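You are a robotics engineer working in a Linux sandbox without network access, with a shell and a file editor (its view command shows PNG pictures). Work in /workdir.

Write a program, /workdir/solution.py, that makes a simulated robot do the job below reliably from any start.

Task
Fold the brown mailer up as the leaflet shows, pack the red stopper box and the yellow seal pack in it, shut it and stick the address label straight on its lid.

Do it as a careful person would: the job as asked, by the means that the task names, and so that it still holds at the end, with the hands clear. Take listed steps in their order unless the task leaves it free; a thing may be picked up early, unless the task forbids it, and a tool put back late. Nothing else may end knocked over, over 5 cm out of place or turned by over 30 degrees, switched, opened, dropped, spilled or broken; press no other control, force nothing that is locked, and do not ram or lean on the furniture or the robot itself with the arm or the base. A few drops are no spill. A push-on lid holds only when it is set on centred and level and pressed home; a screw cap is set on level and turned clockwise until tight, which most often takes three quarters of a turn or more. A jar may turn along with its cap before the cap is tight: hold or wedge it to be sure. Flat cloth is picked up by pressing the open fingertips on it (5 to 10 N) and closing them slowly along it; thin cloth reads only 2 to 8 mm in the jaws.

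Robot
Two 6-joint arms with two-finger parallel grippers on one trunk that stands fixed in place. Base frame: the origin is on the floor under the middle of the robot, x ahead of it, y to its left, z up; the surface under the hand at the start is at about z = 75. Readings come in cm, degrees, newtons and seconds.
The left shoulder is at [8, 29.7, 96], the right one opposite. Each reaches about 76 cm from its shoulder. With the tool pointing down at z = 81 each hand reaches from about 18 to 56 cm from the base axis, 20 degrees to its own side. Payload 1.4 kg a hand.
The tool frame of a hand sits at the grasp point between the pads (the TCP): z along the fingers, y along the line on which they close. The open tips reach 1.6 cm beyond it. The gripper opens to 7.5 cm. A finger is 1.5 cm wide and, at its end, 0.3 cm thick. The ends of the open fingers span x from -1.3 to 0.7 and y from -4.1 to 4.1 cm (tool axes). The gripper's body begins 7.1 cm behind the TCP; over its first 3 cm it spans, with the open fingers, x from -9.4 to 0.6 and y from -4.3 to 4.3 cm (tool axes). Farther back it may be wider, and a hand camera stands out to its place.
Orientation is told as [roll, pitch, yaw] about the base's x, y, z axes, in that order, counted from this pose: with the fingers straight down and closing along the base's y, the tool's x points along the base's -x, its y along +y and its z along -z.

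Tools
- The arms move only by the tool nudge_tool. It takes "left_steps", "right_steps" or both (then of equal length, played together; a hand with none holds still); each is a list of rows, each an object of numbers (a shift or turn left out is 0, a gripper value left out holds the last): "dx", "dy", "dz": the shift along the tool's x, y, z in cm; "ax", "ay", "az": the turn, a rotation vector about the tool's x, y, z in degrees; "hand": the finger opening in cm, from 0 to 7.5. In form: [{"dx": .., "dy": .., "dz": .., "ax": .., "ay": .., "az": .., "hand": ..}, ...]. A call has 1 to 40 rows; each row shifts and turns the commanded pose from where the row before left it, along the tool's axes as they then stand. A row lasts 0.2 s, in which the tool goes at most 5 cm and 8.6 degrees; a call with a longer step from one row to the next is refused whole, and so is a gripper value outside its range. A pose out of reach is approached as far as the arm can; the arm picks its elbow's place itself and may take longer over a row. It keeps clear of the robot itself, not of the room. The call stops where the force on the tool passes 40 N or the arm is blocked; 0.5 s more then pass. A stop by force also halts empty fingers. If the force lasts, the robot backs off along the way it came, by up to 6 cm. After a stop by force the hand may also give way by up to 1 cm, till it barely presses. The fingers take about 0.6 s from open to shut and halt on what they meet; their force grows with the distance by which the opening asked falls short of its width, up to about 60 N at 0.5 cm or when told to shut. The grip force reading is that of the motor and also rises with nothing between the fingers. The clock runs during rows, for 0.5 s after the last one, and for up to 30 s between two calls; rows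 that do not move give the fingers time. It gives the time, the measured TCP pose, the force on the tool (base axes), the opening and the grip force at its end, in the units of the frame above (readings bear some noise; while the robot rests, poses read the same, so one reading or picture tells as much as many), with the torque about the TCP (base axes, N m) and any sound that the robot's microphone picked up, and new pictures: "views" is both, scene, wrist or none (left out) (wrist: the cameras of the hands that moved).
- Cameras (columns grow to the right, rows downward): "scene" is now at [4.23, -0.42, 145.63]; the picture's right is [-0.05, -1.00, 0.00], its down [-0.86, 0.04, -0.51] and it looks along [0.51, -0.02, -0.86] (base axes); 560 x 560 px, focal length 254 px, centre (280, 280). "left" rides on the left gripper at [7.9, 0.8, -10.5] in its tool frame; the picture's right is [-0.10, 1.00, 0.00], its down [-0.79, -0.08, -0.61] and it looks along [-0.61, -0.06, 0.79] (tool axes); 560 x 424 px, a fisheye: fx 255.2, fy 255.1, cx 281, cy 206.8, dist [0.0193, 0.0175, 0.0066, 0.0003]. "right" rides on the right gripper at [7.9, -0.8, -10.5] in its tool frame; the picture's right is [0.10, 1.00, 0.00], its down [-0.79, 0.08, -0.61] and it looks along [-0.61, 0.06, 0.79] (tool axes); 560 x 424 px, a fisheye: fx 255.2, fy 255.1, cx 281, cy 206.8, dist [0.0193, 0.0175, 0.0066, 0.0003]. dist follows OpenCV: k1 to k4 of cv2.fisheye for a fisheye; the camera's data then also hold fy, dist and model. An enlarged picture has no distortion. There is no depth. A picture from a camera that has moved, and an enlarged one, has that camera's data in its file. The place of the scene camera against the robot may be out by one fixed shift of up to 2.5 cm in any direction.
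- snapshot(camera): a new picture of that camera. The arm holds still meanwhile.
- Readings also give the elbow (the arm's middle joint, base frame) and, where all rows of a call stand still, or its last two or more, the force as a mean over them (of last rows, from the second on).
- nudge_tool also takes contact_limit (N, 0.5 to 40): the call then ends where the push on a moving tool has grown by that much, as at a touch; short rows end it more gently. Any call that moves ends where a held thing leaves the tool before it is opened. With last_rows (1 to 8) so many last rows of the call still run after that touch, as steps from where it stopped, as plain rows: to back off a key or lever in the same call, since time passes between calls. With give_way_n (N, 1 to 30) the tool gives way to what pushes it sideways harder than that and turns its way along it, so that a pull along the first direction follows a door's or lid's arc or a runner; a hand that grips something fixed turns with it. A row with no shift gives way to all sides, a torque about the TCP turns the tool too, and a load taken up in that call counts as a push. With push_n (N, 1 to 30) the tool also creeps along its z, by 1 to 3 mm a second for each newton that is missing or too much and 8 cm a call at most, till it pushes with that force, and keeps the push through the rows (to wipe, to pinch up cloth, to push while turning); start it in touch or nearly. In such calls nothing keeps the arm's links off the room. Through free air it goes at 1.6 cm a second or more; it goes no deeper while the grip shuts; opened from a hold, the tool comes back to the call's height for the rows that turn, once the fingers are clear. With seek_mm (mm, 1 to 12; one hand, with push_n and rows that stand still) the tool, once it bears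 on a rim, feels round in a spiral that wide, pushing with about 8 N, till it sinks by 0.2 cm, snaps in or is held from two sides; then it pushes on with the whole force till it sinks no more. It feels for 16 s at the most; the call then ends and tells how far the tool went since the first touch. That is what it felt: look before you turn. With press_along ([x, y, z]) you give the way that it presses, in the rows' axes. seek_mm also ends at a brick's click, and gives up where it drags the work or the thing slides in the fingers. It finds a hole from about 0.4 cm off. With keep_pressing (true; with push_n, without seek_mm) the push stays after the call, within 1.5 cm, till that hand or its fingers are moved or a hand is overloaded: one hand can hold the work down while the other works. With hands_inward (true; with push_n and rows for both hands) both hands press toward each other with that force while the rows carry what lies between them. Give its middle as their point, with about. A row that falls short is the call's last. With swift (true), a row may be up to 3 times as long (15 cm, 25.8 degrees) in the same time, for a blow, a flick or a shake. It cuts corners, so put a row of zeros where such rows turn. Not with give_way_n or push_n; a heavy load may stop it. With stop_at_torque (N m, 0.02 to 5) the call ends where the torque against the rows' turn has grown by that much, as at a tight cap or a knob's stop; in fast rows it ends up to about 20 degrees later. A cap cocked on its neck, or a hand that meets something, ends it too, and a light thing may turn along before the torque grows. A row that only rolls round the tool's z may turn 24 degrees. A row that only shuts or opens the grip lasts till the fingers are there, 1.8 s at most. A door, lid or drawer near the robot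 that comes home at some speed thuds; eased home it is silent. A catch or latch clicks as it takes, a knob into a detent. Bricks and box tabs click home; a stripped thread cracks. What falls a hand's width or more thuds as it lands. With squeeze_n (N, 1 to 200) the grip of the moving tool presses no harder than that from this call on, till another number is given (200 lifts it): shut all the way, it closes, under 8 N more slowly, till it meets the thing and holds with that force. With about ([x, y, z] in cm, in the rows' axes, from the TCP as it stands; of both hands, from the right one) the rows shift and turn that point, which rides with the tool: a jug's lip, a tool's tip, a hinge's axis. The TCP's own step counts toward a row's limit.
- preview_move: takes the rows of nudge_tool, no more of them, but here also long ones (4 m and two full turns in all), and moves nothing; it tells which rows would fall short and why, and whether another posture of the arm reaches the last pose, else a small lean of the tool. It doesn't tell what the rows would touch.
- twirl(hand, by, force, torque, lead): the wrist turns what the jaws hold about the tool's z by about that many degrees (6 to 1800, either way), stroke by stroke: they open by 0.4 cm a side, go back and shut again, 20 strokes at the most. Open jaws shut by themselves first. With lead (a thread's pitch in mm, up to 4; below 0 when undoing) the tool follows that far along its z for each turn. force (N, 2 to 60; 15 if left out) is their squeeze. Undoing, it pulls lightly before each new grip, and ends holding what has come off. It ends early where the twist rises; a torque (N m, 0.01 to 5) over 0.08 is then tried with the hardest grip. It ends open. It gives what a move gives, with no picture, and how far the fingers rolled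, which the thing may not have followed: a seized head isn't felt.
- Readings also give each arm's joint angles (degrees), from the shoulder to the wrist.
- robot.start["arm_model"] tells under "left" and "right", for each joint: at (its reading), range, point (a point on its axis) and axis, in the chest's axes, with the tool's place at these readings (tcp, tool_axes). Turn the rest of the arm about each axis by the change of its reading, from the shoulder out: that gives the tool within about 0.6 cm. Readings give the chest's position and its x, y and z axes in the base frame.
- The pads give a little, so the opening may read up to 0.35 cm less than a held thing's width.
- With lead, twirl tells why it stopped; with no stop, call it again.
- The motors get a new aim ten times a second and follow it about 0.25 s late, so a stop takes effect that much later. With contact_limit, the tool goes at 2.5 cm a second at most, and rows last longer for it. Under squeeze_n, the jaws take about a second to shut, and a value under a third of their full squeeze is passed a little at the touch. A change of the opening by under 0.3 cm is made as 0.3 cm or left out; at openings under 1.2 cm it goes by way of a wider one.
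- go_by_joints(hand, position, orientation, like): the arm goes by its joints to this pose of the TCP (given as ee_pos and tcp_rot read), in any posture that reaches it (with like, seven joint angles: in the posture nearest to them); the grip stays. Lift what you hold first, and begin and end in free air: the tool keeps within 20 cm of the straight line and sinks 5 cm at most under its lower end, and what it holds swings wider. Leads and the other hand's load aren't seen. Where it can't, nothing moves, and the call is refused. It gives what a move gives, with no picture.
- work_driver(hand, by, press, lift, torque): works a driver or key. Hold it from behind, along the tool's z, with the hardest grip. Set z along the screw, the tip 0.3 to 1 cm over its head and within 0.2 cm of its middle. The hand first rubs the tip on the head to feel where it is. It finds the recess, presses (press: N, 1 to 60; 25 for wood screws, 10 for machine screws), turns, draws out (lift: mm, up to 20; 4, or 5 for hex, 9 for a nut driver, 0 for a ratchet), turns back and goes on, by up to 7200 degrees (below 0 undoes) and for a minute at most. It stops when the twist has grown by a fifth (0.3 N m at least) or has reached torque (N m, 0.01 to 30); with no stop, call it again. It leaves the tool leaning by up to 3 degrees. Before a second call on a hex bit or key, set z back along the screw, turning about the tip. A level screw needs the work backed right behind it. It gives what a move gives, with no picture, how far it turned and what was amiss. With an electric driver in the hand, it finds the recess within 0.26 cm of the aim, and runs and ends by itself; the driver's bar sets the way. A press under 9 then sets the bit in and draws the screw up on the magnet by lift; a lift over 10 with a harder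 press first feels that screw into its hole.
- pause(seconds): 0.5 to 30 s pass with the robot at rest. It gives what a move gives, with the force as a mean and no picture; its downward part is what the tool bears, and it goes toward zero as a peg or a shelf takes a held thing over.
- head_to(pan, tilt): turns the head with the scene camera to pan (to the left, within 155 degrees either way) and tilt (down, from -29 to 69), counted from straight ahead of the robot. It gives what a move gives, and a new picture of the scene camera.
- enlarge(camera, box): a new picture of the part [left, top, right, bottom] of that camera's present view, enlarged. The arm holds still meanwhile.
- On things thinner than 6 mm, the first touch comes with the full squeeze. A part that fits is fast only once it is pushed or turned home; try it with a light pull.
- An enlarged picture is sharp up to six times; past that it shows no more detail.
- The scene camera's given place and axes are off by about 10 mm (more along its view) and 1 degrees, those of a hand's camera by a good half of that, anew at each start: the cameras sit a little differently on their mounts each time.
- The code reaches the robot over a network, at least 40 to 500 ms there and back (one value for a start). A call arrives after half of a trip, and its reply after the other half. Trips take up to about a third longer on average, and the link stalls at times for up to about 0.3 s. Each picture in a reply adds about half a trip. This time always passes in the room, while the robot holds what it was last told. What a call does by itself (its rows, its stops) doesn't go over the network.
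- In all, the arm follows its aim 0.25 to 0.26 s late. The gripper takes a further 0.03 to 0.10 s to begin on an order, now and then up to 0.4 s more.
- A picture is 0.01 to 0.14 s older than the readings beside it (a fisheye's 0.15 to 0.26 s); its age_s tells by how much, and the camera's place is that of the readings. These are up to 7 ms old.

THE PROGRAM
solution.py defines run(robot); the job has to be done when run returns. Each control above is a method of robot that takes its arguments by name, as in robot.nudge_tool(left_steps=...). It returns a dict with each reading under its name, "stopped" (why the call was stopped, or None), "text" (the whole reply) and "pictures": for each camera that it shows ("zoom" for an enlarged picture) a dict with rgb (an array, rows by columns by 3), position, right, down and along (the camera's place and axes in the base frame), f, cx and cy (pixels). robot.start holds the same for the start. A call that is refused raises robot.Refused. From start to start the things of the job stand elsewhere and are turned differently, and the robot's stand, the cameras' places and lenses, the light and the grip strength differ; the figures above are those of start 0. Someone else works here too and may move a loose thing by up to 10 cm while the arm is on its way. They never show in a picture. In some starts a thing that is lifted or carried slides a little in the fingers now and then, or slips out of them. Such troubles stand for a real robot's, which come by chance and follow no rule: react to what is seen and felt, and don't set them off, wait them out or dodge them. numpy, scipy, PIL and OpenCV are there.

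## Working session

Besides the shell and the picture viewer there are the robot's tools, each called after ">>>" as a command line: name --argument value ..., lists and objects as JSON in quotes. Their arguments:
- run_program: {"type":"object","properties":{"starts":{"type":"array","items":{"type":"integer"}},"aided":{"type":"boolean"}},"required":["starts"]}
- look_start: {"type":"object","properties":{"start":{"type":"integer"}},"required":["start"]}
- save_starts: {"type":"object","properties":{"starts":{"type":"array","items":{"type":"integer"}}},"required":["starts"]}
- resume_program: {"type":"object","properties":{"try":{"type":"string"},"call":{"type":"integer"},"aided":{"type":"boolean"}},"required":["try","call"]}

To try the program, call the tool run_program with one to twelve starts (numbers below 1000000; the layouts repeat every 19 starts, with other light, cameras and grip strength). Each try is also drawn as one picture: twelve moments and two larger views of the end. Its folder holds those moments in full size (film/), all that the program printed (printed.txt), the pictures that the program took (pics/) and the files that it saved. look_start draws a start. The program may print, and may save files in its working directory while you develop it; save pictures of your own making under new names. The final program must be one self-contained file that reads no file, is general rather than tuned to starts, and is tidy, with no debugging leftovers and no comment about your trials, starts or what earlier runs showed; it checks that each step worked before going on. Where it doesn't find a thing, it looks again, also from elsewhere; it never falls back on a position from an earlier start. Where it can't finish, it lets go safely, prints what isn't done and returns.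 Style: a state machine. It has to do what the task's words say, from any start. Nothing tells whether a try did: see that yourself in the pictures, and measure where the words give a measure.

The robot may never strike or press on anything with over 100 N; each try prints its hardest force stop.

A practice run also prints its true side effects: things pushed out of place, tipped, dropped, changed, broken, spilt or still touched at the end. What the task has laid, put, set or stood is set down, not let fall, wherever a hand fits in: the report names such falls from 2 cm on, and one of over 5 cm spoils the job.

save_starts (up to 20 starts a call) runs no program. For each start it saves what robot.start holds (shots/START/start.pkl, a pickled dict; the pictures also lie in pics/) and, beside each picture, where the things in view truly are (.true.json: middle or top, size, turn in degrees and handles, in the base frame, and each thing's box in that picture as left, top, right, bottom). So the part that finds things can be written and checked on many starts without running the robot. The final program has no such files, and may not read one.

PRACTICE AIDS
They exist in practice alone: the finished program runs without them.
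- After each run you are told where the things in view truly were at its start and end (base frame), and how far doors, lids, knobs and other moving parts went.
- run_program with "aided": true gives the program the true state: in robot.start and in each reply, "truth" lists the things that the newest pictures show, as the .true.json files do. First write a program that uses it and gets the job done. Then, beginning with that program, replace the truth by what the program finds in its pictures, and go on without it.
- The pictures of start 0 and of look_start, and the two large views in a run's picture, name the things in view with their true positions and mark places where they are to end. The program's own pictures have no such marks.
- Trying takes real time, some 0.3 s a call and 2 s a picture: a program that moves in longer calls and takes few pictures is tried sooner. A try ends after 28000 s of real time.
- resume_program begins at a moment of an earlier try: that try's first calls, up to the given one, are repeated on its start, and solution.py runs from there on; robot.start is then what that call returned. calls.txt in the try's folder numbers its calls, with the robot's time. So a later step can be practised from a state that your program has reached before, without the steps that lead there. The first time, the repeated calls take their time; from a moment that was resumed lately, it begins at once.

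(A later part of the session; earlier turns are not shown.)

```bash
cd /workdir/dev; cat f2_twohand.py
```

```text
class Frame:
    """The mailer's frame as one hand sees it: u toward the lid, w toward that hand's side, z up."""
    def __init__(s,h,o,M): s.h,s.o,s.M,s.s=h,o,M,SIDE[h]
    def d(s,u,w,z): return s.M@vec(u,s.s*w,z)
    def p(s,u,w,z): return s.o+s.d(u,w,z)
    def R(s,yaw=0,out=0,back=0,swing=0):
        return s.M@turn(EX,-s.s*out)@turn(EY,-back)@turn(EX,-s.s*swing)@turn(EZ,-s.s*yaw)@DOWN
    def way(s,tip,R,o=0,finger=0,F=None):
        # finger: -1 the inner one (at yaw 0; the near one at yaw 90), +1 the outer one
        off=TIP+vec(0,s.s*finger*o/2,0);t=s.p(*tip);R=s.R(*R)
        return at(t,R,o,off) if F is None else push(s.h,t,R,s.d(*F),o,off)
def fr(g,h): return Frame(h,*g.box)
def see(g,size=50,**expect):
    g.angles.update({n.replace('_',' '):a for n,a in expect.items()});g.zoom(g.box[0]+EZ*4,size);g.truth();g.box=frame(g)
def angle(g,n): return g.angles.get(n,90)
def go(g,h,ways,**k): return g.move({h:ways},**k)
def rise(g,h,dz=14,o=None):
    p,R=g.pose(h);go(g,h,[(p,R,None),(p+EZ*dz,R,o)],speed=2)
def away(g,h,o=0): go(g,h,g.jpath(h,vec(30,SIDE[h]*27,93),DOWN,o))
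def press(g,h,u,w,R,F=15,o=0,high=12):
    f=fr(g,h)
    go(g,h,g.jpath(h,*f.way((u,w,high),R,o))+[f.way((u,w,1.5),R,o)])
    go(g,h,[f.way((u,w,.25),R,o),f.way((u,w,.25),R,o,F=(0,0,-F))],speed=.6)
def arc(r,a,n=0):
    a=np.radians(a);return r*np.cos(a)+n*np.sin(a),r*np.sin(a)-n*np.cos(a)
def back_ear(g,h):
    f=fr(g,h);k=OTHER[h];U=8.5;b=P_['earback']
    press(g,k,U,5.5,(0,15,b))
    go(g,h,g.jpath(h,*f.way((U,16.4,9),(0,7,b),7.5,1))+[f.way((U,16.4,1.3),(0,7,b),7.5,1)])
    go(g,h,[f.way((U,16.4,0),(0,7,b),7.5,1,(0,0,-3)),f.way((U,15.1,0),(0,7,b),7.5,1,(0,-5,-3))],speed=.5)
    W=[]
    for a in (7,14,21,28,35,42):
        w,z=arc(5.6,a);fw,fz=arc(-5,a,-1)
        W.append(f.way((U,9.48+w,z+.3),(0,7-.6*a,b),7.5,1,(0,fw,fz)))
    go(g,h,W,speed=.6)
    go(g,h,[f.way((U,15.2,5),(0,-15,b),7.5,1),f.way((U,17,6),(0,7,b),7.5,1),f.way((U,17.3,4),(0,35,b),0),f.way((U,16.6,1.2),(0,35,b),0)])
    see(g)
    W=[f.way((U,16,.3),(0,35,b)),f.way((U,13.7,.4),(0,35,b))]
    for a in range(20,171,15):
        w,z=arc(4.2,a,.3);fw,fz=arc(0,a,-1.5)
        W.append(f.way((U,9.48+w,z+.12),(0,35-max(0,a-110)*.5,b),F=(0,fw,fz)))
    W.append(f.way((U,5.5,.8),(0,5,b),F=(0,0,-3)))
    go(g,h,W,speed=1);see(g)
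    go(g,h,[f.way((U,6,3),(0,5,b)),f.way((U,9,5),(0,10,b)),f.way((U,11,9),(0,10,b))],speed=1.5)
    rise(g,k,10);see(g)
def unpinch(g,h,o=5,dz=7):
    p,R=g.pose(h);go(g,h,[(p,R,None),(p,R,o),(p+EZ*dz,R,o)],speed=2)
def carry(g,h,c,yaw=0,speed=1.5):
    o,M=g.box;T=turn(EZ,yaw)@M.T;p,R=g.cmd[h];o1=vec(*c,75)
    go(g,h,[(o1+T@(p-o),T@R,None)],speed=speed);g.box=(o1,turn(EZ,yaw))
def haul(g,h,c,yaw=0):
    grip_ear(g,h,0,25);see(g);carry(g,h,c,yaw);see(g)
def grip_ear(g,h,a,b):
    f=fr(g,h);u,z=arc(4.2,a,-4.0);R=f.R(0,0,b);p=f.p(6.15+u,9.48,z+.12)
    go(g,h,g.jpath(h,p+EZ*6,R,4)+[(p,R,4)]);go(g,h,[(p,R,0)],squeeze_n=200)
    return g.pose(h)+(a,)
def tip_up(g,k,a):
    f=fr(g,k);T=turn(f.d(1,0,0),-a*f.s);c=f.p(0,9.8,0);p,R=g.cmd[k]
    return (c+T@(p-c),T@R,None)

MY=1.6
def about(pose,c,T): return (c+T@(pose[0]-c),T@pose[1])+tuple(pose[2:])
def servo(g,h,p,n=3,tol=.25,most=3):
    for i in range(n):
        e=p-g.pose(h)[0]
        if np.linalg.norm(e)<tol: break
        e*=min(1,most/np.linalg.norm(e));go(g,h,[(g.cmd[h][0]+e*.9,g.cmd[h][1],None)],speed=.6)
def front_wall(g,h):
    k=OTHER[h];V=2;t=P_['out'];L=45;f=fr(g,h);keep=g.cmd[k]+(None,);o=7.5;R=(90,0,L,t)
    go(g,h,g.jpath(h,*f.way((-15,V,7),R,o,-1)))
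    go(g,k,[about(keep,f.p(13,0,0),turn(g.box[1]@EY,12))],speed=.6,spin=3);see(g);f=fr(g,h)
    go(g,h,[f.way((-14.5,V,1.1),R,o,-1),f.way((-12,V,1.1),R,o,-1),f.way((-10.3,V,1.6),R,o,-1)],speed=1)
    go(g,k,[keep],speed=.6,spin=3);unpinch(g,k,3,8);see(g)
    press(g,k,2.5,2.5,(25,20,8),F=20);see(g);f=fr(g,h)
    W=[];r=5.5;F=MY*19/r
    for a in range(30,136,15):
        u,z=arc(r,a,.3+1.2*max(0,1-a/75));fu,fz=arc(0,a,-F)
        W.append(f.way((-6.15-u,V,z+.12),R,o,-1,F=(-fu,0,fz)))
    go(g,h,W,speed=1);see(g)
    for N in P_['NN']:
        u,z=arc(6,160,.3);fu,fz=arc(0,160,-N);go(g,h,[f.way((-6.15-u,V,z+.12),R,o,-1,F=(-fu,0,fz))],speed=.6);see(g)
    if P_['hold']: g.call('pause',seconds=P_['hold']);see(g)
    go(g,h,[f.way((u,V,z),R,o,-1) for u,z in ((-1.5,3),(-5,5.5),(-8,8))]+[f.way((-8,V+8,13),(90,t,10),o,-1)],speed=1.5)
    see(g)
def ear_pose(f,e,o,r=3.7,z=3.8,du=0):
    P=f.way((-6.15+du,9.48+r,z),(-90,0,0),o);return about(P,f.p(-6.15,9.48,0),turn(EZ,-f.s*e))
def front_ear(g,h):
    f=fr(g,h);E=P_['E'][h=='right']
    go(g,h,g.jpath(h,*ear_pose(f,10,7.5,2.7,10,-1.8))+[ear_pose(f,10,7.5,2.7,3.8,-1.8)])
    go(g,h,[ear_pose(f,10,o,r,3.8,du) for o,r,du in ((6,2.8,-1.4),(4.5,3,-1),(3,3.3,-.5),(1.5,3.6,0),(0,3.7,0),(0,3.7,0))],speed=1,squeeze_n=200);see(g)
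    go(g,h,[ear_pose(f,e,0) for e in np.linspace(10,E,11)],speed=1);see(g)
    if P_['ehold']: g.call('pause',seconds=P_['ehold']);see(g)
    go(g,h,[ear_pose(f,e,0) for e in np.linspace(E,90,5)]+[ear_pose(f,90,3),ear_pose(f,90,3,z=9)],speed=1.5);see(g)
def turn_ear(g,h,grip,angles,F=6,slide=0,drag=0):
    f=fr(g,h);p,R,a0=grip;c=f.p(6.15,9.48,.12);W=[]
    for a,s in zip(angles,np.broadcast_to(slide,len(angles))):
        T=turn(g.box[1]@-EY,a-a0);M=MY*19*min(1,a/14);d=f.d(s,0,0)
        W.append(pushing(h,c+d+T@(p-c),T@R,-F*EZ+f.d(drag,0,0),c+d+f.d(-M/F,0,0))+(None,))
    go(g,h,W,speed=.8,spin=4)
def back_wall(g,h):
    k=OTHER[h];b=P_['b0']
    away(g,h);G=g.pose(k)+(0,);turn_ear(g,k,G,[0,15,38]);see(g)
    G=grip_ear(g,h,angle(g,'back wall'),b);turn_ear(g,h,G,[G[2]]);unpinch(g,k,3,0)
    f=fr(g,k);p,R=g.cmd[k];go(g,k,[(p-R[:,2]*7,R,3),(p-R[:,2]*7+f.d(-3,10,3),f.R(0,10,20),3)]);see(g)
    aim=P_['aim'];S=P_['sx']-g.box[0][0];turn_ear(g,h,G,np.linspace(G[2],aim,5),slide=np.linspace(0,S,5),F=P_['bF'],drag=P_['drag']);box=g.box;see(g)
    for i in range(3):
        a=angle(g,'back wall')
        if abs(a-P_['aim'])<1.5: break
        aim+=P_['aim']-a;now=g.box;g.box=box;turn_ear(g,h,G,[aim],slide=S);see(g)
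def side(g,h):
    f=fr(g,h);k=OTHER[h];U=P_['U'];b=P_['sb'];keep=g.cmd[k]+(None,)
    go(g,h,g.jpath(h,*f.way((U,27,8),(0,40,15),0)))
    go(g,k,[tip_up(g,k,12)],speed=.5,spin=3)
    go(g,h,[f.way((U,26,2.5),(0,40,15),0),f.way((U,22.4,3),(0,40,15),0)],speed=1.5)
    go(g,k,[keep],speed=.5,spin=3);see(g,60);f=fr(g,h)
    W=[f.way((U,w,z),(0,t,b),o,-1,(0,-fw,fz)) for w,z,t,o,fw,fz in ((19.7,7.4,42,2,.7,.7),(15.8,10.5,45,5,1.3,0),(12,11.3,45,6.7,1.5,-.5),(8.7,11,45,6.7,1.7,-1))]
    W+=[f.way((U,10,z),(0,t,b),o,1,(0,-P_['N'],-2)) for z,t,o in ((5.2,45,6.7),(5,27,6.1),(4.4,8,5.4))]
    go(g,h,W,speed=1,squeeze_n=200);see(g,40)
def palm(g,h,o,F,U=2,b=40,z=.9):
    f=fr(g,h);p,R,_=f.way((U,9.5,z),(0,0,b),0);return pushing(h,p,R,-F*EZ,p+R@vec(.6,0,-7.1))+(o,)
def clinch(g,h):
    f=fr(g,h);U=P_['U'];b=P_['sb'];Z=P_['Z'];B=P_['cb'];U2=P_['cu']
    go(g,h,[f.way((u,10,z),(0,0,l),o,1,(0,-2,-3)) for u,z,l,o in ((U,3,b,4.8),(U2,Z,B,4.6))],speed=.8,spin=3)
    go(g,h,[f.way((U2,10,Z+.2),(0,0,B),o,1,(0,0,0)) for o in (3.5,2.5,1.5)]+[f.way((U2,9.5,Z+.2),(0,0,B),0)],speed=.5);see(g,30)
    for i in range(3):
        g.heard=None;f=fr(g,h);go(g,h,[g.cmd[h]+(0,)],squeeze_n=P_['sq']);see(g,30)
        go(g,h,[palm(g,h,0,F,U2,B,P_['pz']) for F in (4,P_['pF'])],speed=.4);see(g,30)
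        if g.heard: break
        P=g.cmd[h]+(0,);go(g,h,[about(P,f.p(0,9.5,7.5),turn(f.M@EX,a)) for a in (4,-4,0)],speed=.5,spin=2);see(g,30)
        if g.heard: break
        go(g,h,[g.pose(h)+(0,)],squeeze_n=200);see(g,30)
    go(g,h,[g.cmd[h]+(2.2,)],squeeze_n=200);see(g,30)
    go(g,h,[palm(g,h,2.2,0,U2,B,2.5),fr(g,h).way((0,9.5,3),(0,0,32),2.2)],speed=1);see(g,30)
    if abs(angle(g,h+' wall top')-90)>12: raise SystemExit
def wing_pose(f,th,ph,o,F=0,tool=None):
    P=f.way((6.25,12.7,15),(90,P_["wo"],0),o)
    if tool is not None: P=about(P,f.p(6.25,11.7,0),turn(EZ,f.s*(tool-th)))
    p,R,o=about(about(P,f.p(6.25,8.7,0),turn(EZ,f.s*th)),f.p(6.25,0,7.2),turn(f.M@EY,-ph))
    return (p,R,o) if not F else pushing(f.h,p,R,-F*EZ,f.p(6.25-min(1,ph/14)*MY*8.7/F,8.7,7.2))+(o,)
def lid_frame(g,h):
    f=fr(g,h);b=angle(g,'back wall');return shifted(f,f.d(7.1*np.cos(np.radians(b)),0,0)),b-90+angle(g,'lid')
def shifted(f,d,a=0): return Frame(f.h,f.o+d,turn(EZ,a)@f.M)
def wings(g):
    F={h:lid_frame(g,h)[0] for h in SIDE};PH=P_['ph'];TH=P_['th'];A=P_['th0']
    for h,f in F.items():
        p,R,o=wing_pose(f,0,0,7,tool=A);go(g,h,g.jpath(h,p-R[:,2]*6,R,7)+[(p,R,7)])
    g.move({h:[wing_pose(f,A*k,0,o,tool=A) for k,o in ((0,5),(.3,3),(.6,1.5),(1,0),(1,0))] for h,f in F.items()},squeeze_n=200);see(g)
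    g.move({h:[wing_pose(f,th,0,0,1.5) for th in np.linspace(A,TH,7)] for h,f in F.items()},speed=1.5,spin=5);see(g)
    g.move({h:[wing_pose(f,TH,PH*k,0,P_['wF']) for k in np.linspace(0,1,6)] for h,f in F.items()},speed=1.5,spin=4);see(g,lid=47,tuck_flap=-8)
    g.lid=F['left'],PH-2;go(g,'right',[wing_pose(F['right'],TH,PH,0,P_['wF2'])]);leave_wing(g,'left')
def leave_wing(g,h):
    p,R=g.pose(h);go(g,h,[(p,R,None),(p,R,1.5)]);go(g,h,[(p-R[:,2]*5.5,R,1.5)],speed=1)
    go(g,h,[(p-R[:,2]*5.5+fr(g,h).d(3,5,3),R,1.5)]);see(g)
def e2(a): return vec(-np.sin(np.radians(a)),np.cos(np.radians(a)))
def blade(f,h,ph,t,lean,d,gap=0,F=None):
    E=vec(6.25,7.2)+12*e2(ph)+6.56*e2(ph+t)+gap*e2(45+lean);R=f.R(0,P_['tout'],lean);P=f.p(E[0],P_['tv'],E[1]);p=P-R@vec(-.6-d,0,1.6-d)
    return (p,R,0) if F is None else pushing(h,p,R,f.d(F[0],0,F[1]),P)+(0,)
def edge_force(ph,t,ML,x):
    N=26*x/6.56;C=np.clip((N*(6.56+12*np.cos(np.radians(t)))-ML)/(12*np.sin(np.radians(max(t,1)))),0,P_['Cmax'])
    return N*e2(ph+t+90)-C*e2(ph+t)
def on_lid(f,a,r,F=(0,0),gap=0,v=2,R=None):
    L=vec(6.25,7.2)+r*e2(a)+(.15+gap)*e2(a-90);R=f.R(*(R or (P_['ly'],P_['lo'],0)));P=f.p(L[0],v,L[1]);p=P-R@vec(.4,0,1.6)
    return pushing(f.h,p,R,f.d(F[0],0,F[1]),P)+(0,)
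def lid_felt(g,f):
    p,R=g.pose(f.h);u,_,z=f.M.T@(p+R@vec(.4,0,1.6)-f.o);return np.degrees(np.arctan2(6.25-u,z-7.2))+1
def lid_force(a,N): return N*e2(a+90)-.35*N*e2(a)*min(1,(90-a)/30)
def lower_lid(g,k):
    f,ph=g.lid;r=8.5;R=(0,40,0)
    go(g,k,g.jpath(k,*on_lid(f,ph,r,gap=4,R=R))+[on_lid(f,ph,r,gap=1,R=R)])
    go(g,k,[on_lid(f,ph,r,lid_force(ph,2.5),R=R)],speed=.6);leave_wing(g,OTHER[k]);f,ph=lid_frame(g,k);A=P_['LA'];N=4
    for j in range(2):
        go(g,k,[on_lid(f,a,r,lid_force(a,n),R=R) for a,n in zip(np.linspace(ph,A,4),np.linspace(2.5,N,4))],speed=.8)
        for i in range(3):
            e=A-lid_felt(g,f)
            if e<2.5 or e>30: break
            N+=e*.0175*r/.45;go(g,k,[on_lid(f,A,r,lid_force(A,N),R=R)],speed=.5)
        g.note('   T felt %.0f N %.1f'%(lid_felt(g,f),N));see(g)
        go(g,k,[on_lid(f,A,r,R=R),on_lid(f,42,r,gap=2,R=R)],speed=1);see(g,lid=46,tuck_flap=0);f,ph=lid_frame(g,k)
        if ph>42: break
        A+=47-ph
def bracing(g,H=0,gap=(0,0)):
    f,_=g.hold;R=f.R(P_['by'],P_['bo'],P_['bl']);C=f.p(6.4+gap[0],P_['bv'],7.3+gap[1]);p=C-R@vec(.6,-.7*f.s,-1.4)
    return (p,R,0) if H is None else pushing(f.h,p,R,f.d(-P_['bH']-H,0,-P_['bV']),C)+(0,)
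def brace(g,k):
    g.hold=lid_frame(g,k)
    go(g,k,[bracing(g,None,(1,5)),bracing(g,None,(1.5,.5))],speed=1.5);go(g,k,[bracing(g,None),bracing(g)],speed=.6);see(g)
def hold_lid(g,k):
    f,ph=lid_frame(g,k);r=P_['r2']
    go(g,k,[bracing(g,None,(.7,0)),bracing(g,None,(1,5)),on_lid(f,ph,r,gap=1.5)],speed=1.5);see(g);f,ph=lid_frame(g,k)
    servo(g,k,on_lid(f,ph,r,gap=1.5)[0],1);f.o=f.o+g.cmd[k][0]-on_lid(f,ph,r,gap=1.5)[0];g.hold=f,ph
    go(g,k,[on_lid(f,ph,r),holding(g,0)],speed=.5);see(g)
def holding(g,H,V=0,a=None):
    f,ph=g.hold;return on_lid(f,a or ph,P_['r2'],(-2-H,-P_['V4']-V))
def pinch_tuck(f,ph,t,o,back=0,F=(0,0)):
    K=vec(6.25,7.2)+12*e2(ph);d=e2(ph+t);P=K+5.2*d;sg=np.radians(P_['sg'])
    D=f.d(d[0],0,d[1]);W=f.d(0,1,0);R=axes(-np.cos(sg)*W-np.sin(sg)*D,W*np.sin(sg)-D*np.cos(sg));p=f.p(P[0],P_['pv'],P[1])-R[:,2]*back
    return pushing(f.h,p,R,f.d(F[0],0,F[1]),p)+(o,)
def crease_tuck(g,h):
    f,ph=lid_frame(g,h);t0=angle(g,'tuck flap');A=P_['pa'];T=P_['al']-A
    go(g,h,g.jpath(h,*pinch_tuck(f,ph,t0,4,6))+[pinch_tuck(f,ph,t0,4)]);go(g,h,[pinch_tuck(f,ph,t0,0)],squeeze_n=200);see(g)
    go(g,h,[pinch_tuck(f,ph+(A-ph)*x,t0+(T-t0)*x,0,F=-1.5*min(1,2*x)*e2(A+90)) for x in np.linspace(0,1,5)],speed=.8,spin=4);see(g)
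    go(g,h,[pinch_tuck(f,A,T/2,0),pinch_tuck(f,A,T/2,2),pinch_tuck(f,A,T/2,2,6)],speed=1.5);see(g,lid=A,tuck_flap=12)
def tuck(g,h):
    f,ph=lid_frame(g,h);t0=angle(g,'tuck flap');d=P_['ed'];k=OTHER[h]
    go(g,h,g.jpath(h,*blade(f,h,ph,t0,0,d,3))+[blade(f,h,ph,t0,0,d,.5)])
    for W in P_['TT']:
        g.move({h:[blade(f,h,a,t,max(0,a+t-118),d,F=edge_force(a,t,ML,x)) for a,t,ML,x in W],k:[bracing(g,1.5*x) for a,t,ML,x in W]},speed=.6);see(g)
    g.move({h:[blade(f,h,45,t,max(0,45+t-118),d) for t in (80,60,45)]+[blade(f,h,45,45,0,d,2)],k:[bracing(g)]},speed=1.5);see(g,lid=45,tuck_flap=48)
def on_tuck(f,ph,t,N=0,C=0,gap=0):
    d=P_['d2'];L=vec(6.25,7.2)+12*e2(ph)+d*e2(ph+t)-(.15+gap)*e2(ph+t+90);F=N*e2(ph+t+90)+C*e2(ph+t)
    R=f.R(0,P_['tout'],np.interp(ph+t,(100,180),(0,P_['L2'])));P=f.p(L[0],P_['tv'],L[1]);p=P-R@vec(-.6,0,1.6)
    return pushing(f.h,p,R,f.d(F[0],0,F[1]),P)+(0,)
def shut(g,h):
    k=OTHER[h];T=P_['T2'];N=26/P_['d2'];f,ph=lid_frame(g,h);t0=angle(g,'tuck flap');A=min(ph,48)
    go(g,h,[on_tuck(f,ph,t0,gap=3),on_tuck(f,ph,t0,gap=.5)],speed=1.5);X=np.linspace(0,1,6)
    g.move({h:[on_tuck(f,ph+(A-ph)*x,t0+(T-t0)*x,N*x,-P_['C2']*np.sin(np.pi*x)**.5) for x in X*.9999],k:[holding(g,P_['H4']*x*x,1.5*x*x) for x in X]},speed=.8,spin=4);see(g)
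    f,ph=lid_frame(g,h);V=1.5;z0=g.pose(k)[0][2];a0=A=ph
    for i in range(12):
        ph=np.degrees(np.arccos(np.clip(np.cos(np.radians(a0))+(g.pose(k)[0][2]-z0)/P_['r2'],0,1)))
        p,R=g.pose(h);u,_,z=f.M.T@(p+R@vec(-.6,0,1.6)-f.o);w=vec(u,z)-vec(6.25,7.2)-12*e2(ph);t=np.degrees(np.arctan2(-w[0],w[1]))%360-ph-2
        g.note('   T felt %.0f/%.0f d %.1f A %.0f N %.1f V %.1f'%(ph,t,np.linalg.norm(w),A,N,V))
        if ph>P_['A3']: break
        N+=np.clip((T-t)*.07,-1,1.2)
        if t>T-7 or ph>60:
            V+=np.clip((A-ph)*.5,-1,2.5) if i else 1;A=min(ph+7,70)
        g.move({k:[holding(g,P_['H4']+max(0,V-1.5)*.25,V,A)],h:[on_tuck(f,A,T,N,P_['C3'])]},speed=.5,spin=3)
        if P_['dbg']: see(g)
    see(g)
    p,R=g.pose(h);g.move({h:[(p+f.d(-1,0,.5),R,0),(p+f.d(-3,1,7),R,0)],k:[holding(g,0,V,70)]},speed=1);see(g,lid=68);f,ph=lid_frame(g,h);R=(0,30,5)
    go(g,h,[on_lid(f,ph,9.5,gap=3,R=R),on_lid(f,ph,9.5,gap=.5,R=R)],speed=1.5)
    g.move({h:[on_lid(f,ph,9.5,(-1,-6),R=R),on_lid(f,90,9.5,(0,-8),R=R),on_lid(f,90,9.5,(0,-15),R=R)],k:[holding(g,-1,0,ph),holding(g,-2.5,0,90)]},speed=.6);see(g)
    g.move({x:[(g.pose(x)[0]+EZ*z,g.pose(x)[1],0) for z in (0,6)] for x in SIDE},speed=1.5);g.call('pause',seconds=2);see(g)
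def thing(g,n):
    g.zoom(g.items[n],26);t=[t for t in g.now['truth'] if t['name']==n][0];g.items[n]=vec(*t['centre']);g.note('   item',t['centre'],t['yaw'],t['tilt']);return t
def pick(g,h,n,leans,backs=(0,)):
    t=thing(g,n);c=vec(*t['centre'][:2],75.8);best=None
    for lean in leans:
        for back in backs:
            for k in (0,180):
                M=turn(EZ,t['yaw']+k);R=M@turn(EY,-lean)@DOWN;p=c-M[:,0]*back-R@TIP
                if best is None and min(joints_for(h,p+EZ*z,R)[1] for z in (0,5))>6: best=(p,R,lean,back)
    if best is None: return
    p,R,lean,back=best;go(g,h,g.jpath(h,p+EZ*5,R,7.5));servo(g,h,p+EZ*5);d=g.cmd[h][0]-p-EZ*5
    go(g,h,[(p+d,R,7.5)],speed=1);servo(g,h,p,1);go(g,h,[g.cmd[h]+(0,)],squeeze_n=25);thing(g,n)
    go(g,h,[(p+EZ*5,R,0)],speed=1);thing(g,n);return lean,back,t['size'][1]
def pack(g,h,n,v):
    away(g,h,7.5);g.zoom(g.items[n],26);G=pick(g,h,n,(30,35,25,40))
    if not G:
        lean,back,w=pick(g,h,n,(50,60,70,75),(1,2,3));R=turn(EY,-lean)@DOWN;p=vec(57-back,32,75.8)-R@TIP
        go(g,h,[(p+EZ*4,R,0)],speed=1.5);go(g,h,[(p+EZ*.5,R,0)],speed=.6);servo(g,h,p,2);go(g,h,[g.cmd[h]+(7.5,),(p+EZ*6,R,7.5)],speed=1.5)
        g.items[n]=vec(57,32,76);away(g,h,7.5);G=pick(g,h,n,(30,35,25,40))
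    lean,back,w=G;see(g);f=fr(g,h);R=(0,0,lean);u=.4-back
    go(g,h,[(g.cmd[h][0]+EZ*5,g.cmd[h][1],0),f.way((u-1,27,11.5),R),f.way((u-3,22,11.5),R),f.way((u-3,v,11.5),R),f.way((u,v,10),R)],speed=2);servo(g,h,f.way((u,v,10),R)[0])
    go(g,h,[(g.cmd[h][0]-EZ*8,g.cmd[h][1],0)],speed=1);servo(g,h,f.way((u,v,1.15),R)[0],2);g.items[n]=f.p(u,v,1);thing(g,n)
    go(g,h,[g.cmd[h]+(w+.7,)]);go(g,h,[(g.cmd[h][0]+f.d(-1,-np.sign(v)*.4,10),g.cmd[h][1],None)],speed=1);go(g,h,[f.way((-4,16,13),R,w+.7)]);thing(g,n);see(g)
def label(g,az,p):
    h='right';go(g,h,g.jpath(h,vec(20,-50,97),DOWN,4.5));g.head(-35,55);g.items['address label']=vec(41,-40,82.5);t=thing(g,'address label');L=vec(*t['centre']);d=turn(EZ,t['yaw']+90)@EX
    def look(at,size=22):
        g.zoom(at,size);g.note('   label',[(x['centre'],x['yaw'],x['tilt']) for x in g.now['truth'] if 'label' in x['name']])
    z=turn(EZ,az)@d;lat=np.cross(EZ,z);R=turn(lat,p)@axes(z,lat);off=1.2*az/30;tip=L-d*2.95-np.cross(EZ,d)*off
    go(g,h,g.jpath(h,*at(tip-z*3+EZ*7,R,4.5))+[at(tip-z*3,R,4.5)]);go(g,h,[at(tip,R,4.5)],speed=1,views='wrist');look(L)
    go(g,h,[at(tip,R,0)],squeeze_n=15,views='wrist');look(L)
    go(g,h,[at(tip+EZ*2-d,R,0)],speed=.5);go(g,h,[at(tip+EZ*8-d*2,R,0)],speed=1,views='wrist');look(L+EZ*5)
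    inhand=R.T@turn(lat,p)@np.c_[d,np.cross(EZ,d),EZ];g.head(0,62);see(g);o,M=g.box;o=o+EZ*7.25
    def way(q,far,lift,op=0):
        B=M@turn(EY,q);return at(o+M@vec(4.25-far,-1.75-off,.25+lift),B@inhand.T,op)
    go(g,h,g.jpath(h,*way(35,5.9,12))+[way(35,5.9,6)],views='wrist');look(o+EZ*4,26)
    go(g,h,[way(35,5.9,4.1)],speed=.5);look(o,26);go(g,h,[way(35,6.7,2.5),way(35,7.1,1)],speed=.5,views='wrist');look(o,26)
    k='left';f=shifted(fr(g,k),EZ*7.25);R=(70,35,5);go(g,k,g.jpath(k,*f.way((2,-.5,6),R))+[f.way((2,-.5,1.5),R)]);go(g,k,[f.way((2,-.5,.25),R,F=(0,0,-6))],speed=.6);look(o,26)
    go(g,h,[way(35,7.1,1.3,1.3)]);go(g,h,[way(35,10,1.3,1.3)],speed=.5);go(g,h,[way(35,11,8,1.3)],views='wrist');look(o,26);see(g)
    rise(g,'left',8);away(g,h);away(g,'left');look(o,26);see(g,26)
P_=dict(ly=40,sg=75,pv=3,pa=45,al=81,wo=27,E=(160,160),ehold=0,Z=1.7,cb=38,cu=1.5,sq=5,pz=1.2,pF=12,cx=43,earback=4,b0=-2,sb=32,U=-.5,N=4,aim=88,out=20,sx=40,bx=37,bF=4,drag=1.5,NN=(14,22),hold=0,eo=(2.3,2.3),ph=49,lo=40,lv=2,ll=-12,lr=8,Cmax=14,d2=4.4,L2=55,M3=55,A3=65,r2=4.3,V4=4.5,H4=2,C2=2,C3=1.5,V5=5.5,A2=46,M2=30,T2=119,dbg=1,ed2=1.2,th=95,wait=2,ed=2,LA=66,sv=0.5,tout=20,tv=1,H=3,V=5,TT=(((47,22,12,.35),(48,32,15,.8),(49,42,15,1)),((48,55,12,1),(46,70,10,1)),((45,85,5,1),(44,100,5,1))),d=4.3,OUT=25,TN=5,V2=.5,V3=5,H3=-1.5,tight=.6,follow=.7,L0=25,loose=0,low=67,by=50,bo=40,bl=3,bv=2.5,bH=2.5,bV=5,th0=20,wF=2.5,wF2=5,T=118)
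def stage(g,n):
    if n==0: away(g,'left');back_ear(g,'left');back_ear(g,'right');see(g)
    if n==1: away(g,'right');haul(g,'left',(P_['cx'],1))
    if n==2: front_wall(g,'right');rise(g,'left',12);away(g,'left');see(g)
    if n==3:
        haul(g,'right',(P_['bx'],0));front_ear(g,'left');g.G=grip_ear(g,'left',0,P_['b0']);unpinch(g,'right',3,9);see(g);front_ear(g,'right')
    if n==4: back_wall(g,'right')
    if n==5: side(g,'left');clinch(g,'left')
    if n==6:
        go(g,'left',[g.cmd['left']+(0,)],squeeze_n=25);unpinch(g,'right',3,8);p,R=g.cmd['left'];go(g,'left',[(p+vec(44,7,75)-g.box[0]*vec(1,1,0)-EZ*75,R,0)],speed=1);see(g);carry(g,'left',(43.5,7),2);see(g)
        go(g,'right',[fr(g,'right').way((-2,16,11),(0,10,30),0)]);side(g,'right');clinch(g,'right')
        for h in SIDE: unpinch(g,h,3,7);p,R=g.cmd[h];go(g,h,[(p+fr(g,h).d(-3,10,3),R,3)])
        see(g)
    if n==6.5: away(g,'right');pack(g,'left','yellow seal pack',-3.1);pack(g,'left','red stopper box',3.2);away(g,'left')
    if n==7: wings(g);lower_lid(g,'left');brace(g,'left')
    if n==8: crease_tuck(g,'right')
    if n==8.5: tuck(g,'right')
    if n==9: hold_lid(g,'left');shut(g,'right')
    if n==10: label(g,35,20)

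def run(robot):
    V=FP[robot.start['pictures']['scene']['f']]
    g=Rig(robot);g.items={'red stopper box':vec(49.5,30.2,76),'yellow seal pack':vec(71,26,76)};g.truth();g.head(0,62);g.box=frame(g);g.truth()
    g.fixed=[block_points(vec(45.2,-39.5,0),0,(12,12,7.5))]
    try:
        P_.update(NN=(20,))
        if V==1: P_.update(sq=8,pF=16)
        if V==2: P_.update(sv=-1,sq=3)
        if V==3: P_.update(Z=2.3,sq=12,pF=20)
        for n in (0,1,2,3,4,5,6,6.5,7,8,8.5,9,10):
            if n==6.5 and V>=2: continue
            g.note('== stage',n);stage(g,n);g.save()
    finally: g.save()
```

```bash
cd /workdir/dev; diff f2.py f2_twohand.py; cat mc.sh mcs.py t.sh t4.py x3.py mk.py
```

```text
208a209,212
> def on_tuck(f,ph,t,N=0,C=0,gap=0):
>     d=P_['d2'];L=vec(6.25,7.2)+12*e2(ph)+d*e2(ph+t)-(.15+gap)*e2(ph+t+90);F=N*e2(ph+t+90)+C*e2(ph+t)
>     R=f.R(0,P_['tout'],np.interp(ph+t,(100,180),(0,P_['L2'])));P=f.p(L[0],P_['tv'],L[1]);p=P-R@vec(-.6,0,1.6)
>     return pushing(f.h,p,R,f.d(F[0],0,F[1]),P)+(0,)
210,224c214,226
<     k=OTHER[h];f,ph=lid_frame(g,h);t0=angle(g,'tuck flap');d=P_['d'];T=P_['T'];L0=P_['L0'];N=26/d;A=np.clip(ph,40,48)
<     def near(ph,t,gap=0): return vec(6.25,7.2)+12*e2(ph)+d*e2(ph+t)-(.15+gap)*e2(ph+t+90)
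<     def way(L,lean,o,F=(0,0)): return f.way((L[0],P_['sv'],L[1]),(90,0,lean,P_['OUT']),o,-1,(F[0],0,F[1]))
<     def off(L):
<         p,R=g.pose(h);return L-(f.M.T@(p+R@vec(0,-f.s*g.now[h+'_opening']/2,1.6)-f.o))[[0,2]]
<     go(g,h,g.jpath(h,*way(near(ph,t0,4),0,7.5))+[way(near(ph,t0,1),0,7.5)]);X=np.linspace(0,1,6)
<     g.move({h:[way(near(ph+(A-ph)*x,t0+(T-t0)*x),L0*x,7.5-1.3*x,N*x*e2(A+t0+(T-t0)*x+90)-P_['C2']*np.sin(3.14*x)**.5*e2(A+t0+(T-t0)*x)) for x in X],k:[bracing(g,1.5*x) for x in X]},speed=.8,spin=4);see(g)
<     f=lid_frame(g,h)[0];o=d*np.sin(np.radians(T))/np.sin(np.radians(90-A+L0))+P_['loose'];F=N*e2(A+T+90);B=np.zeros(2)
<     def correct(L):
<         e=off(L);g.note('   T off',np.round(e,1),np.round(F+B,1));return np.clip(e,-1.5,1.5)*vec(1/.75,1/.3)*.8*(np.abs(e)>.25)
<     B+=correct(near(A,T));go(g,h,[way(near(A,T),L0,x,F+B) for x in (6,5.2,o+.4,o)],speed=.5);see(g)
<     B+=correct(near(A,T));a=A
<     for i in range(8):
<         a=min(a+7,P_['low']);F=N*e2(a+T+90)+P_['TN']*e2(a+90)*min(1,(i+1)/2)
<         go(g,h,[way(near(a,T),L0+(a-A)*P_['follow'],o,F+B)],speed=.6,spin=3)
---
>     k=OTHER[h];T=P_['T2'];N=26/P_['d2'];f,ph=lid_frame(g,h);t0=angle(g,'tuck flap');A=min(ph,48)
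>     go(g,h,[on_tuck(f,ph,t0,gap=3),on_tuck(f,ph,t0,gap=.5)],speed=1.5);X=np.linspace(0,1,6)
>     g.move({h:[on_tuck(f,ph+(A-ph)*x,t0+(T-t0)*x,N*x,-P_['C2']*np.sin(np.pi*x)**.5) for x in X*.9999],k:[holding(g,P_['H4']*x*x,1.5*x*x) for x in X]},speed=.8,spin=4);see(g)
>     f,ph=lid_frame(g,h);V=1.5;z0=g.pose(k)[0][2];a0=A=ph
>     for i in range(12):
>         ph=np.degrees(np.arccos(np.clip(np.cos(np.radians(a0))+(g.pose(k)[0][2]-z0)/P_['r2'],0,1)))
>         p,R=g.pose(h);u,_,z=f.M.T@(p+R@vec(-.6,0,1.6)-f.o);w=vec(u,z)-vec(6.25,7.2)-12*e2(ph);t=np.degrees(np.arctan2(-w[0],w[1]))%360-ph-2
>         g.note('   T felt %.0f/%.0f d %.1f A %.0f N %.1f V %.1f'%(ph,t,np.linalg.norm(w),A,N,V))
>         if ph>P_['A3']: break
>         N+=np.clip((T-t)*.07,-1,1.2)
>         if t>T-7 or ph>60:
>             V+=np.clip((A-ph)*.5,-1,2.5) if i else 1;A=min(ph+7,70)
>         g.move({k:[holding(g,P_['H4']+max(0,V-1.5)*.25,V,A)],h:[on_tuck(f,A,T,N,P_['C3'])]},speed=.5,spin=3)
226,234c228,232
<         e=off(near(a,T));B+=correct(near(a,T))
<         if a>=P_['low'] and e[1]>-.5: break
<     p,R=g.pose(h);g.move({h:[(p,R,None),(p-R[:,2]*.5,R,o+1),(p-R[:,2]*6,R,o+1)],k:[bracing(g)]},speed=1);see(g,lid=66)
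<     f,ph=lid_frame(g,h)
<     def on(a,F,gap=0,e=2.5):
<         u,z=arc(12-e,90-a,-.15-gap);return way((6.25-u,7.2+z),5,0,(0,-F))
<     go(g,h,[on(ph,0,3),on(ph,0,.5)],speed=1.5)
<     go(g,h,[on(a,6) for a in np.linspace(ph,90,4)]+[on(90,15)],speed=.6);see(g)
<     go(g,k,[bracing(g,None,(1,0)),bracing(g,None,(2,8))],speed=1.5);rise(g,h,8);g.call('pause',seconds=P_['wait']);see(g,26)
---
>     see(g)
>     p,R=g.pose(h);g.move({h:[(p+f.d(-1,0,.5),R,0),(p+f.d(-3,1,7),R,0)],k:[holding(g,0,V,70)]},speed=1);see(g,lid=68);f,ph=lid_frame(g,h);R=(0,30,5)
>     go(g,h,[on_lid(f,ph,9.5,gap=3,R=R),on_lid(f,ph,9.5,gap=.5,R=R)],speed=1.5)
>     g.move({h:[on_lid(f,ph,9.5,(-1,-6),R=R),on_lid(f,90,9.5,(0,-8),R=R),on_lid(f,90,9.5,(0,-15),R=R)],k:[holding(g,-1,0,ph),holding(g,-2.5,0,90)]},speed=.6);see(g)
>     g.move({x:[(g.pose(x)[0]+EZ*z,g.pose(x)[1],0) for z in (0,6)] for x in SIDE},speed=1.5);g.call('pause',seconds=2);see(g)
274c272
< P_=dict(ly=40,sg=75,pv=3,pa=45,al=81,wo=27,E=(160,160),ehold=0,Z=1.7,cb=38,cu=1.5,sq=5,pz=1.2,pF=12,cx=43,earback=4,b0=-2,sb=32,U=-.5,N=4,aim=88,out=20,sx=40,bx=37,bF=4,drag=1.5,NN=(14,22),hold=0,eo=(2.3,2.3),ph=49,lo=40,lv=2,ll=-12,lr=8,Cmax=14,d2=4.4,L2=55,M3=55,A3=65,r2=4.3,V4=4.5,H4=2,C2=2,C3=1.5,V5=5.5,A2=46,M2=30,T2=119,dbg=1,ed2=1.2,th=95,wait=2,ed=2,LA=66,sv=-1,tout=20,tv=1,H=3,V=5,TT=(((47,22,12,.35),(48,32,15,.8),(49,42,15,1)),((48,55,12,1),(46,70,10,1)),((45,85,5,1),(44,100,5,1))),d=4.3,OUT=25,TN=3,V2=.5,V3=5,H3=-1.5,tight=.6,follow=.7,L0=25,loose=.2,low=67,by=50,bo=40,bl=3,bv=2.5,bH=2.5,bV=5,th0=20,wF=2.5,wF2=5,T=118)
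---
> P_=dict(ly=40,sg=75,pv=3,pa=45,al=81,wo=27,E=(160,160),ehold=0,Z=1.7,cb=38,cu=1.5,sq=5,pz=1.2,pF=12,cx=43,earback=4,b0=-2,sb=32,U=-.5,N=4,aim=88,out=20,sx=40,bx=37,bF=4,drag=1.5,NN=(14,22),hold=0,eo=(2.3,2.3),ph=49,lo=40,lv=2,ll=-12,lr=8,Cmax=14,d2=4.4,L2=55,M3=55,A3=65,r2=4.3,V4=4.5,H4=2,C2=2,C3=1.5,V5=5.5,A2=46,M2=30,T2=119,dbg=1,ed2=1.2,th=95,wait=2,ed=2,LA=66,sv=0.5,tout=20,tv=1,H=3,V=5,TT=(((47,22,12,.35),(48,32,15,.8),(49,42,15,1)),((48,55,12,1),(46,70,10,1)),((45,85,5,1),(44,100,5,1))),d=4.3,OUT=25,TN=5,V2=.5,V3=5,H3=-1.5,tight=.6,follow=.7,L0=25,loose=0,low=67,by=50,bo=40,bl=3,bv=2.5,bH=2.5,bV=5,th0=20,wF=2.5,wF2=5,T=118)
292c290
<     if n==9: shut(g,'right')
---
>     if n==9: hold_lid(g,'left');shut(g,'right')
#!/bin/bash
# mc.sh first last n args : replica trials with errors
f=$1;l=$2;n=$3;shift 3
one(){ i=$1;shift; a=$(python -c "
import numpy as np;r=np.random.default_rng($i);print('c=(%.1f,%.1f) yaw=%.0f muc=%.2f mu=%.2f mut=%.2f kk=%.3f'%(r.uniform(42.5,45),r.uniform(3,9),r.uniform(-6,4),r.uniform(.28,.45),r.uniform(.45,.8),r.uniform(.5,.8),r.uniform(.057,.075)))")
(echo $a; W=300 ./t.sh f2.py $f $l tag=pm$i load=.1 err=1 noise=1 seed=$i cols=0 $a "$@" | bash sh2.sh) > /tmp/mc$i.txt; }
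for i in $(seq 1 2 $n); do one $i "$@" & one $((i+1)) "$@"; wait; done
python mcs.py $n
import re,sys,glob
for i in range(1,int(sys.argv[1])+1):
    a,t=open('/tmp/mc%d.txt'%i).read().split('\n')[:2];o=[]
    for st in t.split('== stage')[-3:][(1 if t.count('== stage')<2 else 0):]:
        S=re.findall(r'; lid (\d+);(?: t (-?\d+);)?',st);o.append(' '.join(l+('/'+k if k else '') for l,k in S))
    print(i,re.sub(r'c=\S+ yaw=\S+ |m|=0','',a),'|',' | '.join(o),*set(re.findall(r'![A-Z]+[^ ]* ?\S*',t)))
#!/bin/bash
python t4.py "$@" 2>&1 | sed 's/left[ _]/L/g; s/right[ _]/R/g; s/front[ _]/f/g; s/back[ _]/b/g; s/[ _]wall//g; s/finger/F/g; s/, /,/g; s/  */ /g' | cut -c1-${W:-200}
# t4.py FILE first last [k=v ...]: run stages in the replica, from the saved state of the stage before
import sys,os
from sim import *
exec(open('exp0.py').read());exec(open(sys.argv[1]).read())
O=dict(noise=0,c=(36,0),yaw=0,tag='a',v=0,cols=4,film=0,az=200,el=35,size=50,sl=slice(None));K={}
for a in sys.argv[4:]:
    k,v=a.split('=');v=v if k=='tag' else eval(v)
    (O if k in O else P_ if k in P_ else K)[k]=v
S=Sim(c=O['c'],yaw=O['yaw'],**K);S.view=dict(az=O['az'],el=O['el'],size=O['size']);S.film=O['film']
if not O['cols']: S.shot=lambda *a,**k:None
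first,last=eval(sys.argv[2]),eval(sys.argv[3]);ST=[0,1,2,3,4,5,6,7,8,8.5,9]
if O['tag'][0]=='p' and first==7:
    S.fold(front_wall=(89,85),back_wall=(89,86),ear=(90,88),outer_wall=(90,44),wall_top=(90,50),inner_wall=(90,54));S.d.eq_active[:2]=1
    for h,k in SIDE.items(): S.put(h,vec(O['c'][0]-4,O['c'][1]+20*k,90),turn(EY,-30)@DOWN,3)
    S.pause(1);S.start=S.reply()
elif first: old=pickle.load(open('/tmp/st_%s%s.pkl'%(O['tag'],ST[ST.index(first)-1]),'rb'));S.restore(old)
Rig.note=lambda s,*a:print(*a,'#',S.touched()) if (str(a[0])[:4]=='   T' or a[0]=='   route' or O['v']) else None
if O['noise']:
    rng=np.random.default_rng(K.get('seed',0)+100);fr0=frame;bias=rng.normal(0,.25*O['noise'],2);tr0=Rig.truth
    def frame(g):
        o,M=fr0(g);return o+vec(*(bias+rng.normal(0,.12*O['noise'],2)),0),turn(EZ,rng.normal(0,O['noise']))@M
    def truth(s):
        tr0(s)
        for n in ('lid','tuck flap'): s.angles[n]+=rng.normal(0,2*O['noise'])
    Rig.truth=truth
g=Rig(S);g.hold=globals().get('old',{}).get('hold');g.cmd=dict(S.cmd);g.head(0,65);g.box=frame(g);g.truth()
try:
    for n in [n for n in ST if first<=n<=last]:
        print('== stage',n,'t %.0f'%S.d.time);stage(g,n);pickle.dump({**S.state(),'hold':getattr(g,'hold',0)},open('/tmp/st_%s%s.pkl'%(O['tag'],n),'wb'))
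finally:
    if S.frames and O['cols']: S.sheet(O['cols'],O['sl'])
def lidtest(g):
    g.items={};g.fixed=[block_points(vec(45.2,-39.5,0),0,(12,12,7.5))];g.angles.update({n:90 for n in PANELS if 'wall' in n or 'ear' in n});see(g)
    for n in (7,8,8.5,9):
        g.note('== stage',n);stage(g,n);g.save()
    away(g,'right');away(g,'left');g.call('pause',seconds=20);see(g,30)
# mk.py FILES -- RUN:CALL:FUNC ... : build solution.py that dispatches on the resumed moment
import sys,glob,pickle
from core import *
a=sys.argv[1:];k=a.index('--');src=''.join(open(f).read()+'\n' for f in ['core.py','exp0.py']+a[:k]);T={}
for x in a[k+1:]:
    run,call,fn=x.split(':');L=pickle.load(open(glob.glob('/workdir/runs/%s*/log.pkl'%run)[0],'rb'));L=[None]*getattr(L[0][1],'get')('skip',0)+L
    n,_,r,cmd=L[int(call)-1];T[[x[2]['time'] for x in L[:int(call)] if x and 'time' in x[2]][-1]]=({h:(c[0].tolist(),c[1].tolist()) for h,c in cmd.items()},fn,int(call))
src+='''
RESUME=%r
def run(robot):
    robot.start=robot.pause(seconds=.5);t=robot.start['time']-.6;cmd,fn,call=RESUME[min(RESUME,key=lambda k:abs(k-t))]
    g=Rig(robot);g.cmd={h:(np.array(c[0]),np.array(c[1])) for h,c in cmd.items()};call+=1;g.skip=call;g.head(0,62);g.log[0][1]['skip']=call
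    g.box=(vec(38,0,75),np.eye(3));see(g)
    try: globals()[fn](g)
    finally: g.save()
'''%T
open('../solution.py','w').write(src)
```

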